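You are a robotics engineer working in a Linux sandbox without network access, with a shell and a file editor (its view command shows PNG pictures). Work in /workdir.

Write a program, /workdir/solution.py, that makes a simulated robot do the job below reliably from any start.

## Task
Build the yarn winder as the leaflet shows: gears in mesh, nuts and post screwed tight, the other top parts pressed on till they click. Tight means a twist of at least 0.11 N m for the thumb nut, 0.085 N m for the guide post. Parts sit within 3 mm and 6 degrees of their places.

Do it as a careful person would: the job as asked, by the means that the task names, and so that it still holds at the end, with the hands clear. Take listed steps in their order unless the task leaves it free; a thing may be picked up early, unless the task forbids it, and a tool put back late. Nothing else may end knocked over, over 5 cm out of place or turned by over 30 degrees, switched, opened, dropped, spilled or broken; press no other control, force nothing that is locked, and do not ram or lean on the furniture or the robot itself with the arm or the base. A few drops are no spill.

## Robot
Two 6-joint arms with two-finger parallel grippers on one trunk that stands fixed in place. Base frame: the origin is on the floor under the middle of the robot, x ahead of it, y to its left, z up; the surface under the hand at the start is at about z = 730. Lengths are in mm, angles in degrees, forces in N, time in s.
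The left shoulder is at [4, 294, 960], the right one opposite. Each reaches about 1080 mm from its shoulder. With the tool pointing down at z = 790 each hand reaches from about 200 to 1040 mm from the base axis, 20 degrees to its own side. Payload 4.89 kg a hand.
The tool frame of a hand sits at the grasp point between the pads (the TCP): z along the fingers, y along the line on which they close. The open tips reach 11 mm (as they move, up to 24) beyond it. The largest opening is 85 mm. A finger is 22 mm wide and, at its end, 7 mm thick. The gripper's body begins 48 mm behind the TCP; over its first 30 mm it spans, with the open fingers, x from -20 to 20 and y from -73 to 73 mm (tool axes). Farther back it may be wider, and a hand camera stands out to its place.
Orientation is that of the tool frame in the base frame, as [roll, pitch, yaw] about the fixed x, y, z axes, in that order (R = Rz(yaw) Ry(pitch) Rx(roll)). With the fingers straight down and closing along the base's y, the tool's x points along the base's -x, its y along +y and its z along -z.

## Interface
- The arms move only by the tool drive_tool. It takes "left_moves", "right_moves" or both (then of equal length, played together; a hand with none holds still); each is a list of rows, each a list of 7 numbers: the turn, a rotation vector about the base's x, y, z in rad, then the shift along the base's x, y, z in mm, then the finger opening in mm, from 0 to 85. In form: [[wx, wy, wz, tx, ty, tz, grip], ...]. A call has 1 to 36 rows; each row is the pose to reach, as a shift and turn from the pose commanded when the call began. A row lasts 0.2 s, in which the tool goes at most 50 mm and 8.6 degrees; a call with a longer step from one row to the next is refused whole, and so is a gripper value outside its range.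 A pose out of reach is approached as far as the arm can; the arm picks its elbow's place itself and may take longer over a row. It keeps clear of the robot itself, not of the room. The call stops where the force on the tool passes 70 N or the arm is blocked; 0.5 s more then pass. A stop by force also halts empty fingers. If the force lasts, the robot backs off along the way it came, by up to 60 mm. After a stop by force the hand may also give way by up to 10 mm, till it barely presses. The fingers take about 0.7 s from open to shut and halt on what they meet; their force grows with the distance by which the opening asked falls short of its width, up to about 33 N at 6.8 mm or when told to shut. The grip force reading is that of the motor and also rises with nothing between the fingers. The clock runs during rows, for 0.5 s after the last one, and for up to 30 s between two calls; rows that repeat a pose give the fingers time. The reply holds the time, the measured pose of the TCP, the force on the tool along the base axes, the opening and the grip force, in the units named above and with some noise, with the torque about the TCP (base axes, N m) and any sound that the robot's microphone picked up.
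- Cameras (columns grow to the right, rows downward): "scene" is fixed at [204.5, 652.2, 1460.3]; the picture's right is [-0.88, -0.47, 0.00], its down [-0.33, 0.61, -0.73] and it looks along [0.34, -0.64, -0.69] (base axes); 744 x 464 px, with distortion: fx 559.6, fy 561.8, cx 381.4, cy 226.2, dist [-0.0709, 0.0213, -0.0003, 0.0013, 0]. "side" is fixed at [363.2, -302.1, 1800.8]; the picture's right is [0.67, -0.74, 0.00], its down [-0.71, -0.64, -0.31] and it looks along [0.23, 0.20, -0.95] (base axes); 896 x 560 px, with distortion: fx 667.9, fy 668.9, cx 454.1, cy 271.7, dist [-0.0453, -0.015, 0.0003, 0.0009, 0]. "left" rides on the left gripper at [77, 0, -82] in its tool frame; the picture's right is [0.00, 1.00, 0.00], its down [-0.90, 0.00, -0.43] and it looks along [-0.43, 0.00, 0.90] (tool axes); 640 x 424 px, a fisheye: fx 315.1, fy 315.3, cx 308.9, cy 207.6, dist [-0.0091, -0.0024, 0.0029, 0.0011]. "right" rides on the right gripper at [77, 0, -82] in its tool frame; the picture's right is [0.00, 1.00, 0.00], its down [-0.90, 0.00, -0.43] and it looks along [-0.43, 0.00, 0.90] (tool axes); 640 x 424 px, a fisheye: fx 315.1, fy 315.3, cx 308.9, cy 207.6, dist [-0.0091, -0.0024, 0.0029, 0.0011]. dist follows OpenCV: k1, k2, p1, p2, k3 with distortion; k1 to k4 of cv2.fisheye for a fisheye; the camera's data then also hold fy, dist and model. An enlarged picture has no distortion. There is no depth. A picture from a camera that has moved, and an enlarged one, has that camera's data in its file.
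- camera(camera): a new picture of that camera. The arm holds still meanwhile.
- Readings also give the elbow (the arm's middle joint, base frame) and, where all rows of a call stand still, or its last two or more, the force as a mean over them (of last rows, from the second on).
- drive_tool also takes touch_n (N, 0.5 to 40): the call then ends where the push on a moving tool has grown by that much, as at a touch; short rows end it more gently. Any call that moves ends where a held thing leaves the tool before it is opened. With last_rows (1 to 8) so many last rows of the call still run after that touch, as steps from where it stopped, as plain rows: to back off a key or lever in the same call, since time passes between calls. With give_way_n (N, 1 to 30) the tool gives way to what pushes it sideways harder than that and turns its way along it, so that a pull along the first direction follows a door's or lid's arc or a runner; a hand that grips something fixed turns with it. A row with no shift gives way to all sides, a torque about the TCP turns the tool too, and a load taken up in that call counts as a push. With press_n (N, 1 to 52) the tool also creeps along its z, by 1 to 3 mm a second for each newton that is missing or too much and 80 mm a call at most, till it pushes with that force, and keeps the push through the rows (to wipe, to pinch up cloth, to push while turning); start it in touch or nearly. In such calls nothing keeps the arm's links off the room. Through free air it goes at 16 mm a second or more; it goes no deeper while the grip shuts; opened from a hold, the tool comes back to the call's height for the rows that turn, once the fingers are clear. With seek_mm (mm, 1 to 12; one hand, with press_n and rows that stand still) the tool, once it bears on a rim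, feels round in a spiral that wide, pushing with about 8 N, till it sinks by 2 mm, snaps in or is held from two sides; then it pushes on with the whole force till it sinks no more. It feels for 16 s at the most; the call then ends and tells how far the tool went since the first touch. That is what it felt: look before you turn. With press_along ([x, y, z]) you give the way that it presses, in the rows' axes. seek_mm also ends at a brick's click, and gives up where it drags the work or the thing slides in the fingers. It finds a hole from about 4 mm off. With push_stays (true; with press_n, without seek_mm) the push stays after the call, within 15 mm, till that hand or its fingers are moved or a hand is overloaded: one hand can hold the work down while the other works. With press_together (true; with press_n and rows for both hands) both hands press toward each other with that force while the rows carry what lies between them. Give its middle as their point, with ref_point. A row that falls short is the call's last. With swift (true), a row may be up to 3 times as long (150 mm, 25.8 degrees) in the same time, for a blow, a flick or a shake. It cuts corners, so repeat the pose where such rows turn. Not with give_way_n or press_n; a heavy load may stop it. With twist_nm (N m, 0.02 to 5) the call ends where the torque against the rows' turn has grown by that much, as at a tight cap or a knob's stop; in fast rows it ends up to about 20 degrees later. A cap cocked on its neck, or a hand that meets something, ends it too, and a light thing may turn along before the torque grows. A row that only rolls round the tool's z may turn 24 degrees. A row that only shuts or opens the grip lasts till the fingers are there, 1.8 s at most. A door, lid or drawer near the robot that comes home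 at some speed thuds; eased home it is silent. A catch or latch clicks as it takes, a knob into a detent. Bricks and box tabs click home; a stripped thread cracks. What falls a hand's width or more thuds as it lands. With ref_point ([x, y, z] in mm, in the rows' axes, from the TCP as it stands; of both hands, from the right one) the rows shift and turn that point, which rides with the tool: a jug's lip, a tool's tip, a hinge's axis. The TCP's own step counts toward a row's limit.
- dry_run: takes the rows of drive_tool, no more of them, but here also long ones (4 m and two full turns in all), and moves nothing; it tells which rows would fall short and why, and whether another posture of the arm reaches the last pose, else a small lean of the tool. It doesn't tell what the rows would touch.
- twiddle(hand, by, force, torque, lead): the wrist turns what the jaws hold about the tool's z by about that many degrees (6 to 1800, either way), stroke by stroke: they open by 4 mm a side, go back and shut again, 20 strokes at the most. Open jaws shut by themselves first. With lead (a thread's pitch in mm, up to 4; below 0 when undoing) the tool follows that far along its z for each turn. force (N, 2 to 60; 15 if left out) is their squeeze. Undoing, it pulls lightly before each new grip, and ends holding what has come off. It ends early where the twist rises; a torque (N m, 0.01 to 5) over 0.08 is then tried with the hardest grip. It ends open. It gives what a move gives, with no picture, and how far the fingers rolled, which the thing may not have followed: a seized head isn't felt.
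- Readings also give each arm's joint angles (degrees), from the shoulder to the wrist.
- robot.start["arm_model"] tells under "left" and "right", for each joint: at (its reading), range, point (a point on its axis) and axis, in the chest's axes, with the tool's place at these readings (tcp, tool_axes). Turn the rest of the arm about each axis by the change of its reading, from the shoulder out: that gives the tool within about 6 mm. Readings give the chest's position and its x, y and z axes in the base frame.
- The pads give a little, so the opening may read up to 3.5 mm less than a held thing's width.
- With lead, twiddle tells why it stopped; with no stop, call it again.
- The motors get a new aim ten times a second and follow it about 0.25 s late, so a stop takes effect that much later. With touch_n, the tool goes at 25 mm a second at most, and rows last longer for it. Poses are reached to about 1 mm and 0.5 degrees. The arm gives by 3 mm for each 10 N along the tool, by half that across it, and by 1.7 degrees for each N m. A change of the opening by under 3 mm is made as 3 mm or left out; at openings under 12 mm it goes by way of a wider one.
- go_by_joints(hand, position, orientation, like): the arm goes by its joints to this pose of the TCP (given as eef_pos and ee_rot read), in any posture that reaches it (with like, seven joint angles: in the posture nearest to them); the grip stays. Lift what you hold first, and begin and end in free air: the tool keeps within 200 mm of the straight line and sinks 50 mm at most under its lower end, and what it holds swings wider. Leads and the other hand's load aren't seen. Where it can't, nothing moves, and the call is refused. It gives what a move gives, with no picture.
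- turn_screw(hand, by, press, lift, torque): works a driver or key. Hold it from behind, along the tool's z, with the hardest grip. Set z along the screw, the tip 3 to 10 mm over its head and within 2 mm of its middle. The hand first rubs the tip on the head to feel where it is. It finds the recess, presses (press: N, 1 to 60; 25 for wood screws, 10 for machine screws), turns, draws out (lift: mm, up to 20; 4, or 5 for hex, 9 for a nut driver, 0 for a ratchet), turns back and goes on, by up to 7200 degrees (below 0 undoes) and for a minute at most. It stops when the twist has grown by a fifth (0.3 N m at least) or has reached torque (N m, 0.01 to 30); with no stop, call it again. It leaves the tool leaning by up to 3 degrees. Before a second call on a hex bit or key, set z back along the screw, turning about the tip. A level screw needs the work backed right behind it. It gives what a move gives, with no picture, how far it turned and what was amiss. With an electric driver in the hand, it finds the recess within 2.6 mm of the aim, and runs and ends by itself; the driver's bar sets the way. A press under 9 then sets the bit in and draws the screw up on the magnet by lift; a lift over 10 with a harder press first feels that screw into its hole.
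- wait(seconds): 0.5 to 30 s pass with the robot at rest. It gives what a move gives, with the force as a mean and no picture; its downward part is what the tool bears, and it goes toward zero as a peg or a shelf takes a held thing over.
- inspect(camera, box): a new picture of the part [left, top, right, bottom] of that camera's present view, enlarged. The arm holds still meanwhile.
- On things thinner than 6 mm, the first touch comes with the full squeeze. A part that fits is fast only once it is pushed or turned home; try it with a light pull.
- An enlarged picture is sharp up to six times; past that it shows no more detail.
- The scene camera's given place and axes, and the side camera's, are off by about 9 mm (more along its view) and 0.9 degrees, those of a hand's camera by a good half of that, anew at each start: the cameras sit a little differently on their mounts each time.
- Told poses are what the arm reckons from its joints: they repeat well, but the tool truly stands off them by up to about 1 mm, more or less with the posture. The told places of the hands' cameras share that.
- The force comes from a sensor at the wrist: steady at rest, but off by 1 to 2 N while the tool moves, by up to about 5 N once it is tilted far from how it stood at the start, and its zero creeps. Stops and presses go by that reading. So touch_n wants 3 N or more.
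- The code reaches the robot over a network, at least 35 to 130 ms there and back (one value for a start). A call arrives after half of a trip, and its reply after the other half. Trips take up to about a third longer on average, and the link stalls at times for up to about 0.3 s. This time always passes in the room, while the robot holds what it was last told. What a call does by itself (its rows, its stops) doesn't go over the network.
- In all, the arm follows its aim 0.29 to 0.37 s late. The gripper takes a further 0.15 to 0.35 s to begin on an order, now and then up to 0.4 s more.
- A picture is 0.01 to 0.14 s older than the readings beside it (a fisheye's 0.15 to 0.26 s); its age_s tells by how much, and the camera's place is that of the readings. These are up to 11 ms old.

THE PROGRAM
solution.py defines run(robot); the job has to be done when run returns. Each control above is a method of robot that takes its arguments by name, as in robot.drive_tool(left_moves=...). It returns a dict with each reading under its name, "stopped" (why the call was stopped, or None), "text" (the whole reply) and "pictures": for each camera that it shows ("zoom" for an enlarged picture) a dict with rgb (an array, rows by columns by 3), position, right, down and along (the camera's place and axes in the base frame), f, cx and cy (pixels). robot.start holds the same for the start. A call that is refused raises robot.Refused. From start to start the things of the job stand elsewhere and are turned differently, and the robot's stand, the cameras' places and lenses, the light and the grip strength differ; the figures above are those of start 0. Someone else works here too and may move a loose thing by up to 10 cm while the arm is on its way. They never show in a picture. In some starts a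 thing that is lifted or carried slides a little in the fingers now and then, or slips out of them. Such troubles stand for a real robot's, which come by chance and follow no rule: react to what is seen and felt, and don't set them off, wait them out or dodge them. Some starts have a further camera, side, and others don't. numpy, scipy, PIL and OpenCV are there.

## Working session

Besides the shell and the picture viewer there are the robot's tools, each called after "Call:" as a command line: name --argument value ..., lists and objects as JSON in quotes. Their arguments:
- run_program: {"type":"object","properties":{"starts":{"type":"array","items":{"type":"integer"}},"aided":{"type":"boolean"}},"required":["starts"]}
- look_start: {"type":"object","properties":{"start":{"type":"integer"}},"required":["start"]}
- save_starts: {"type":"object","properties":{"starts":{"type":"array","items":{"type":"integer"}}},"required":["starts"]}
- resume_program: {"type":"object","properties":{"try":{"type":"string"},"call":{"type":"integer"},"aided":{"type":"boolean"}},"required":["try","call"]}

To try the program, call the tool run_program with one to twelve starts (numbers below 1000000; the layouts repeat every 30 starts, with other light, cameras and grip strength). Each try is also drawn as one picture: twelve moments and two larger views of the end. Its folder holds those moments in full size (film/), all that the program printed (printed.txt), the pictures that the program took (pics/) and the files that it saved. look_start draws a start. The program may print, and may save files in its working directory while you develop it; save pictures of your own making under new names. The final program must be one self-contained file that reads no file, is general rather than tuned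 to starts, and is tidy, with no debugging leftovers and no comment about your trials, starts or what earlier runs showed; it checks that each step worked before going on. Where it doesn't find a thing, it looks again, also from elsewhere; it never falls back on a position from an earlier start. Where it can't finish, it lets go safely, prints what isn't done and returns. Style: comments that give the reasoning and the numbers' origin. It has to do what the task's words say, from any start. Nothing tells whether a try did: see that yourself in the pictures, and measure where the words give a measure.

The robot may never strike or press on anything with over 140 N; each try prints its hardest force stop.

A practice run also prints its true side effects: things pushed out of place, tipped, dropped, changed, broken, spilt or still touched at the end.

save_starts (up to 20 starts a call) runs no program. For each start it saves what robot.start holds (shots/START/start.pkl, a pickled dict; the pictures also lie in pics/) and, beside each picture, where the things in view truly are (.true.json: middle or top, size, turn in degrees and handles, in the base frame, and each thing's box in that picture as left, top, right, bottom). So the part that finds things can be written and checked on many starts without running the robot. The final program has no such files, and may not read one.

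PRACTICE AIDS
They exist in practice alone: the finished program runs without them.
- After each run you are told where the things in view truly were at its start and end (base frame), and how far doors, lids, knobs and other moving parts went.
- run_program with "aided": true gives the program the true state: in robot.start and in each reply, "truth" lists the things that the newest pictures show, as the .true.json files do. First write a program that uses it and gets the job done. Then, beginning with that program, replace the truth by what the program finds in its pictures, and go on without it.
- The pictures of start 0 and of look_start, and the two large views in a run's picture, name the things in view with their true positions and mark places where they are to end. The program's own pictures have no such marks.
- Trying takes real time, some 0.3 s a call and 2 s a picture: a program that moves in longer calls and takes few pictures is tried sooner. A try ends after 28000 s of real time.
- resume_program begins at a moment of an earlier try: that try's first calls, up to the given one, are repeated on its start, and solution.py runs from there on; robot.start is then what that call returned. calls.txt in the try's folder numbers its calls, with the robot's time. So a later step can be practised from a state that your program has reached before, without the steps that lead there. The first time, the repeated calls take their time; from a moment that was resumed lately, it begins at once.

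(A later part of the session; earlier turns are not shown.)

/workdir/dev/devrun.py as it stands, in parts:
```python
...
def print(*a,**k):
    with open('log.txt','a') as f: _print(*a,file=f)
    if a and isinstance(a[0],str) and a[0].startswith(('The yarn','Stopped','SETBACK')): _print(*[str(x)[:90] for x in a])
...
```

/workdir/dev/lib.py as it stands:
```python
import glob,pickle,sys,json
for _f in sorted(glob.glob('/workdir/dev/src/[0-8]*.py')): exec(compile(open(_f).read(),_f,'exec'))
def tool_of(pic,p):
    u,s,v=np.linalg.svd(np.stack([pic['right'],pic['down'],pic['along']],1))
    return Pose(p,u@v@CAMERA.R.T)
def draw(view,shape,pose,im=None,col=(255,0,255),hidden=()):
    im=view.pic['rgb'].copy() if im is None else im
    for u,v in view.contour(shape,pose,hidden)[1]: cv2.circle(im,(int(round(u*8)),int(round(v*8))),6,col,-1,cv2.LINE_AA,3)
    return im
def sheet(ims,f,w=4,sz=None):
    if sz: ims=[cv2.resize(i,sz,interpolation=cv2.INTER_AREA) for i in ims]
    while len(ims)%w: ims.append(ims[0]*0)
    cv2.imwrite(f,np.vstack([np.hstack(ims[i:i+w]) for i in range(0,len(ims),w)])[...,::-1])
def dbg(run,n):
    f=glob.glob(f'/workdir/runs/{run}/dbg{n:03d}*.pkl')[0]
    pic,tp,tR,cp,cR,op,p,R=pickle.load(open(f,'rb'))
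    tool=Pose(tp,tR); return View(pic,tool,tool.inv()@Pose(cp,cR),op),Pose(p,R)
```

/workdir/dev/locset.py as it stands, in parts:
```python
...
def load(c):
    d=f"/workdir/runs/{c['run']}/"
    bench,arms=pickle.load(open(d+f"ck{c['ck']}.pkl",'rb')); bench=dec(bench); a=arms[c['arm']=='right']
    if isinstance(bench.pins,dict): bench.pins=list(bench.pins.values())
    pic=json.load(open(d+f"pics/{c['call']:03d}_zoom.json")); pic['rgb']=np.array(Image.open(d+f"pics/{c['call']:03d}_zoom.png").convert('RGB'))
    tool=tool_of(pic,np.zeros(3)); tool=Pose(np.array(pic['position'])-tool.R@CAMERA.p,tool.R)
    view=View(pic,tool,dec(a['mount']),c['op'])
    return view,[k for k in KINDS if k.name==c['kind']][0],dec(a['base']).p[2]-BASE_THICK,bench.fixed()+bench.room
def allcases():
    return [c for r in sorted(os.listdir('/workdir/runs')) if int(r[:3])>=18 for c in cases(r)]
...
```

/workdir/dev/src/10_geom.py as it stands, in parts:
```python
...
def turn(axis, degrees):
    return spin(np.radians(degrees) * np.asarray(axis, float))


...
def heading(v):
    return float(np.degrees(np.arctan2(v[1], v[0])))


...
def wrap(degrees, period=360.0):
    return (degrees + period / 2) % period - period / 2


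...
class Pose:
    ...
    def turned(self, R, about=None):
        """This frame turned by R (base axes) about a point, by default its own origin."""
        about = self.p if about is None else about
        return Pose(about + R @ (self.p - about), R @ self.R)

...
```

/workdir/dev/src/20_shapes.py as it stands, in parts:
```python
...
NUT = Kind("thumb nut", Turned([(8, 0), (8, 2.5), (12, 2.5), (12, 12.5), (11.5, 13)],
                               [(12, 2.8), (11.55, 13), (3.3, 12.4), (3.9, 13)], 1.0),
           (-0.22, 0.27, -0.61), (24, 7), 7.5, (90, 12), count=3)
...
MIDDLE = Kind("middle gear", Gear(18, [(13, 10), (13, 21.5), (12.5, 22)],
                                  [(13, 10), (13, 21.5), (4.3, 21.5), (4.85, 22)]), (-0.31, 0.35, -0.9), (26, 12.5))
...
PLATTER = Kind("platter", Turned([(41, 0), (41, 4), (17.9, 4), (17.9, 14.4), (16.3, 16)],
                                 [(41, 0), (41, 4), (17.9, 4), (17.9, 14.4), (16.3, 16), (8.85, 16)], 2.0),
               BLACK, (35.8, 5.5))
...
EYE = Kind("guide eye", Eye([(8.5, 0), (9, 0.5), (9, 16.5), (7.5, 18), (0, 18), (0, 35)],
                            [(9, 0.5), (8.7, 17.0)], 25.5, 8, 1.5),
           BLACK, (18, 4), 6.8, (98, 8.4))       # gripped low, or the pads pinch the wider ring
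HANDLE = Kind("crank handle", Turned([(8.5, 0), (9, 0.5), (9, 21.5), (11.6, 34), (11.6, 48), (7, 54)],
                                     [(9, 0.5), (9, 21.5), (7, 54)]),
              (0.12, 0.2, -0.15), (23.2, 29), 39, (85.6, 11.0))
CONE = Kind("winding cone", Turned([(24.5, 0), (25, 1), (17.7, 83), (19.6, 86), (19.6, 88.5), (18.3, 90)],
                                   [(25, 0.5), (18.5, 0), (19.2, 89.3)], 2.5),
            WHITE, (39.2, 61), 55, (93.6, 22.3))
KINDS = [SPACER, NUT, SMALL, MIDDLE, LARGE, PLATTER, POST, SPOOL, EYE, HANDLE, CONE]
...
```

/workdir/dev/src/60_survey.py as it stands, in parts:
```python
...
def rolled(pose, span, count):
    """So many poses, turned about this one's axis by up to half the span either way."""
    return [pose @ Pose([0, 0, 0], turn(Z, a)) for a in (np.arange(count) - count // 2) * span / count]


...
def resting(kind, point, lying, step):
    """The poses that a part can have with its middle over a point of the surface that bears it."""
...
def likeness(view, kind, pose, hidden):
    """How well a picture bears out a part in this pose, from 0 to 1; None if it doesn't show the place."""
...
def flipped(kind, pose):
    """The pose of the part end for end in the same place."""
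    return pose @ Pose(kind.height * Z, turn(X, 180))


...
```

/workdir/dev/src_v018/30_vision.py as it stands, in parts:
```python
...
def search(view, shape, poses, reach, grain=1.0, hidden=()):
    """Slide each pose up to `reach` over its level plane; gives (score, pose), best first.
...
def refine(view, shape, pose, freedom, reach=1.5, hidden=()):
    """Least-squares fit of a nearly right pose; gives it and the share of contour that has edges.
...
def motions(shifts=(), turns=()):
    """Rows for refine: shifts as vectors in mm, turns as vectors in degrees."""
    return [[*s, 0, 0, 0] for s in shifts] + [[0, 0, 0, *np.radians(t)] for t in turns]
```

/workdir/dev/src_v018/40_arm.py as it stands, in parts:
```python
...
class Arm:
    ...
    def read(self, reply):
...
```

```bash
cd /workdir && cat > dev/loct.py <<'EOF'
__name__='x'
exec(open('/workdir/dev/locset.py').read())
def hyps(view,kind,point,reach,hidden):
    results=[]
    for mode in ('up','inv','lie'):
        if mode=='lie' and not kind.rest: continue
        if mode=='inv' and kind not in (NUT,CONE,HANDLE,MIDDLE,PLATTER): continue
        lying=mode=='lie'
        poses=resting(kind, point, lying, 8)
        if mode=='inv': poses=[flipped(kind,p) for p in poses]
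        found = search(view, kind.shape, poses, reach, 0.7, hidden)
        reverse = [item for item in found if item[1].axis @ found[0][1].axis < 0]
        for s0, pose in found[:1] + reverse[:1]:
            turns = [5 * Z] if lying or len(found) > 1 else []
            if lying and kind is EYE:
                poses = [roll.turned(turn(Z, yaw), pose @ kind.shape.middle) for roll in rolled(pose, 90, 9) for yaw in (-6, -3, 0, 3, 6)]
                pose = search(view, kind.shape, poses, 4, 0.4, hidden)[0][1]
                turns.append(8 * pose.axis)
            pose,sup=refine(view, kind.shape, pose, motions([3 * X, 3 * Y, 0.3 * Z], turns), 1.5, hidden)
            results.append((mode,pose.p,pose.R,s0,sup,likeness(view,kind,pose,hidden) or 0))
    return results
def one(c):
    view,kind,table,hidden=load(c)
    return hyps(view,kind,np.r_[c['true'][:2] if np.linalg.norm((c['true']-c['mid'])[:2])<12 else c['mid'][:2],table],14,hidden)
from multiprocessing import Pool
import __main__; __main__.one=one; one.__module__='__main__'
cs=allcases()
cv2.setNumThreads(1)
with Pool(2) as p: rs=p.map(one,cs,4)
pickle.dump((cs,rs),open('/tmp/loct.pkl','wb'))
EOF
time OMP_NUM_THREADS=1 python3 dev/loct.py
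cat > /tmp/an.py <<'EOF'
exec(open('/workdir/dev/lib.py').read())
cs,rs=pickle.load(open('/tmp/loct.pkl','rb'))
def right(c,h):
    k=[k for k in KINDS if k.name==c['kind']][0]
    t=c['tilt']; m='up' if t<30 or (k.even and t>150) else 'inv' if t>150 else 'lie'
    if h[0]!=m: return False
    if m=='lie' and not k.even: return abs(wrap(heading(h[2][:,2])-c['yaw']))<40
    return True
for name,f in dict(sup=lambda h:h[4],like=lambda h:h[5],both=lambda h:h[4]+h[5]).items():
    print('==',name); mar=collections.defaultdict(list)
    for c,r in zip(cs,rs):
        g=[f(h) for h in r if right(c,h)]; b=[f(h) for h in r if not right(c,h)]
        if g and b:
            mar[c['kind']].append(max(g)-max(b))
            if max(g)<max(b)+0.02: print('  ',c['run'],c['call'],c['kind'],c['tilt'],c['op'],[(h[0],'*'*right(c,h),round(h[4],2),round(h[5],2)) for h in r])
    print({k:np.percentile(v,[0,10,50]).round(2).tolist() for k,v in mar.items()})
EOF
python3 /tmp/an.py
```

```text
multiprocessing.pool.RemoteTraceback: 
"""
Traceback (most recent call last):
  File "/workdir/dev/loct.py", line 23, in one
    view,kind,table,hidden=load(c)
                           ~~~~^^^
  File "<string>", line 31, in load
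FileNotFoundError: [Errno 2] No such file or directory: '/workdir/runs/018_start0/pics/050_zoom.json'
"""

The above exception was the direct cause of the following exception:

Traceback (most recent call last):
  File "/workdir/dev/loct.py", line 29, in <module>
    with Pool(2) as p: rs=p.map(one,cs,4)
                          ~~~~~^^^^^^^^^^
FileNotFoundError: [Errno 2] No such file or directory: '/workdir/runs/018_start0/pics/050_zoom.json'

real	0m3.204s
user	0m5.227s
sys	0m0.294s
Traceback (most recent call last):
  File "/tmp/an.py", line 2, in <module>
    cs,rs=pickle.load(open('/tmp/loct.pkl','rb'))
                      ~~~~^^^^^^^^^^^^^^^^^^^^^^
FileNotFoundError: [Errno 2] No such file or directory: '/tmp/loct.pkl'
```

```bash
cd /workdir && for r in runs/018_start0 runs/019_start8 runs/020_start8; do ls $r/pics | grep png | tr '\n' ' ' | cut -c1-900; echo; grep -c inspect $r/calls.txt; done; df -h /workdir | tail -1
```

```text
000_left.png 000_right.png 000_scene.png 000_side.png 001_left.png 004_zoom.png 007_zoom.png 009_zoom.png 012_zoom.png 014_zoom.png 017_zoom.png 019_zoom.png 022_zoom.png 025_left.png 027_left.png 029_left.png 033_zoom.png 036_zoom.png 038_zoom.png 041_zoom.png 043_zoom.png 046_zoom.png 048_zoom.png 051_zoom.png 054_right.png 056_right.png 058_right.png 062_zoom.png 068_zoom.png 071_zoom.png 077_zoom.png 081_zoom.png 087_zoom.png 089_zoom.png 097_zoom.png 103_zoom.png 105_zoom.png 111_zoom.png 115_zoom.png 121_zoom.png 123_zoom.png 131_zoom.png 137_zoom.png 139_zoom.png 146_zoom.png 149_zoom.png 153_zoom.png 158_zoom.png 161_zoom.png 166_zoom.png 170_zoom.png 173_zoom.png 179_zoom.png 181_zoom.png 186_zoom.png 190_zoom.png 193_zoom.png 198_zoom.png 201_zoom.png 206_zoom.png 209_zoom.png 213_zoom.png 218_zoom.png 220_zoom.png 234_zoom.png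 237_zoom.png 240_zoom.png 245_zoom.png 248_zoom.pn

118
000_left.png 000_right.png 000_scene.png 000_side.png 001_left.png 004_zoom.png 007_zoom.png 009_zoom.png 012_zoom.png 014_zoom.png 017_zoom.png 019_zoom.png 022_zoom.png 025_left.png 027_left.png 029_left.png 033_zoom.png 036_zoom.png 038_zoom.png 041_zoom.png 043_zoom.png 046_zoom.png 048_zoom.png 051_zoom.png 054_right.png 056_right.png 058_right.png 062_zoom.png 069_zoom.png 089_zoom.png 091_zoom.png 093_zoom.png 096_zoom.png 098_zoom.png 100_zoom.png 103_zoom.png 105_zoom.png 109_right.png 114_zoom.png 119_zoom.png 122_zoom.png 127_zoom.png 133_zoom.png 139_zoom.png 142_zoom.png 148_zoom.png 151_zoom.png 157_zoom.png 159_zoom.png 167_zoom.png 172_zoom.png 174_zoom.png 181_zoom.png 184_zoom.png 187_zoom.png 193_zoom.png 205_zoom.png 207_zoom.png 209_zoom.png 212_zoom.png 214_zoom.png 216_zoom.png 218_zoom.png 220_zoom.png 228_zoom.png 230_zoom.png 238_zoom.png 241_zoom.png 246_zoom.p

101
000_left.png 000_right.png 000_scene.png 000_side.png 001_left.png 004_zoom.png 007_zoom.png 009_zoom.png 012_zoom.png 014_zoom.png 017_zoom.png 019_zoom.png 022_zoom.png 025_left.png 027_left.png 029_left.png 033_zoom.png 036_zoom.png 038_zoom.png 041_zoom.png 043_zoom.png 046_zoom.png 048_zoom.png 051_zoom.png 054_right.png 056_right.png 058_right.png 062_zoom.png 069_zoom.png 071_zoom.png 078_zoom.png 081_zoom.png 087_zoom.png 102_zoom.png 104_zoom.png 107_zoom.png 109_zoom.png 111_zoom.png 114_zoom.png 116_zoom.png 118_zoom.png 122_zoom.png 128_zoom.png 130_zoom.png 138_zoom.png 143_zoom.png 146_zoom.png 152_zoom.png 156_zoom.png 159_zoom.png 165_zoom.png 167_zoom.png 173_zoom.png 176_zoom.png 179_zoom.png 185_zoom.png 187_zoom.png 195_zoom.png 198_zoom.png 203_zoom.png 206_zoom.png 211_zoom.png 214_zoom.png 218_zoom.png 223_zoom.png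 235_zoom.png 237_zoom.png 239_zoom.png 242_zoom.pn

100
/dev/vda        252G  5.3G   76G   7% /
```

```bash
cd /workdir && head -8 runs/018_start0/calls.txt; grep inspect runs/018_start0/calls.txt | awk '{print $1}' | tr '\n' ' ' | cut -c1-400; echo; grep inspect runs/020_start8/calls.txt | awk '{print $1}' | tr '\n' ' ';echo; ls runs/020_start8/pics | grep zoom.png | cut -c1-3 | tr '\n' ' '
```

```text
1 0.1 s camera
2 1.7 s drive_tool
3 3.2 s drive_tool
4 3.4 s inspect
5 5.5 s drive_tool
6 5.6 s inspect
7 7.2 s drive_tool
8 7.3 s inspect
4 6 8 10 12 14 16 18 27 29 31 33 35 37 39 41 50 55 57 62 65 70 72 79 84 86 91 94 99 101 108 113 115 121 124 127 132 134 139 142 145 150 152 157 160 163 168 170 175 178 181 186 188 198 201 204 209 211 221 224 227 232 234 251 254 257 262 264 274 277 280 285 287 294 297 302 304 312 316 319 324 327 334 337 342 345 352 357 359 367 372 375 380 383 390 393 398 400 407 410 415 420 422 429 432 437 439 454 

4 6 8 10 12 14 16 18 27 29 31 33 35 37 39 41 50 55 57 62 65 70 82 84 86 88 90 92 94 96 99 104 106 113 118 120 126 129 132 137 139 144 147 150 155 157 164 167 172 174 179 182 185 190 201 203 205 207 209 211 213 215 223 225 232 235 240 242 247 250 253 258 260 270 273 276 281 293 295 297 299 301 303 305 307 314 316 323 326 330 334 337 340 345 350 353 356 362 365 370 
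004 007 009 012 014 017 019 022 033 036 038 041 043 046 048 051 062 069 071 078 081 087 102 104 107 109 111 114 116 118 122 128 130 138 143 146 152 156 159 165 167 173 176 179 185 187 195 198 203 206 211 214 218 223 235 237 239 242 244 246 248 250 259 261 269 272 277 279 285 288 291 296 298 311 315 318 323 336 338 340 342 344 346 348 350 358 360 367 370 375 379 382 385 390 396 399 402 408 411 416 
```

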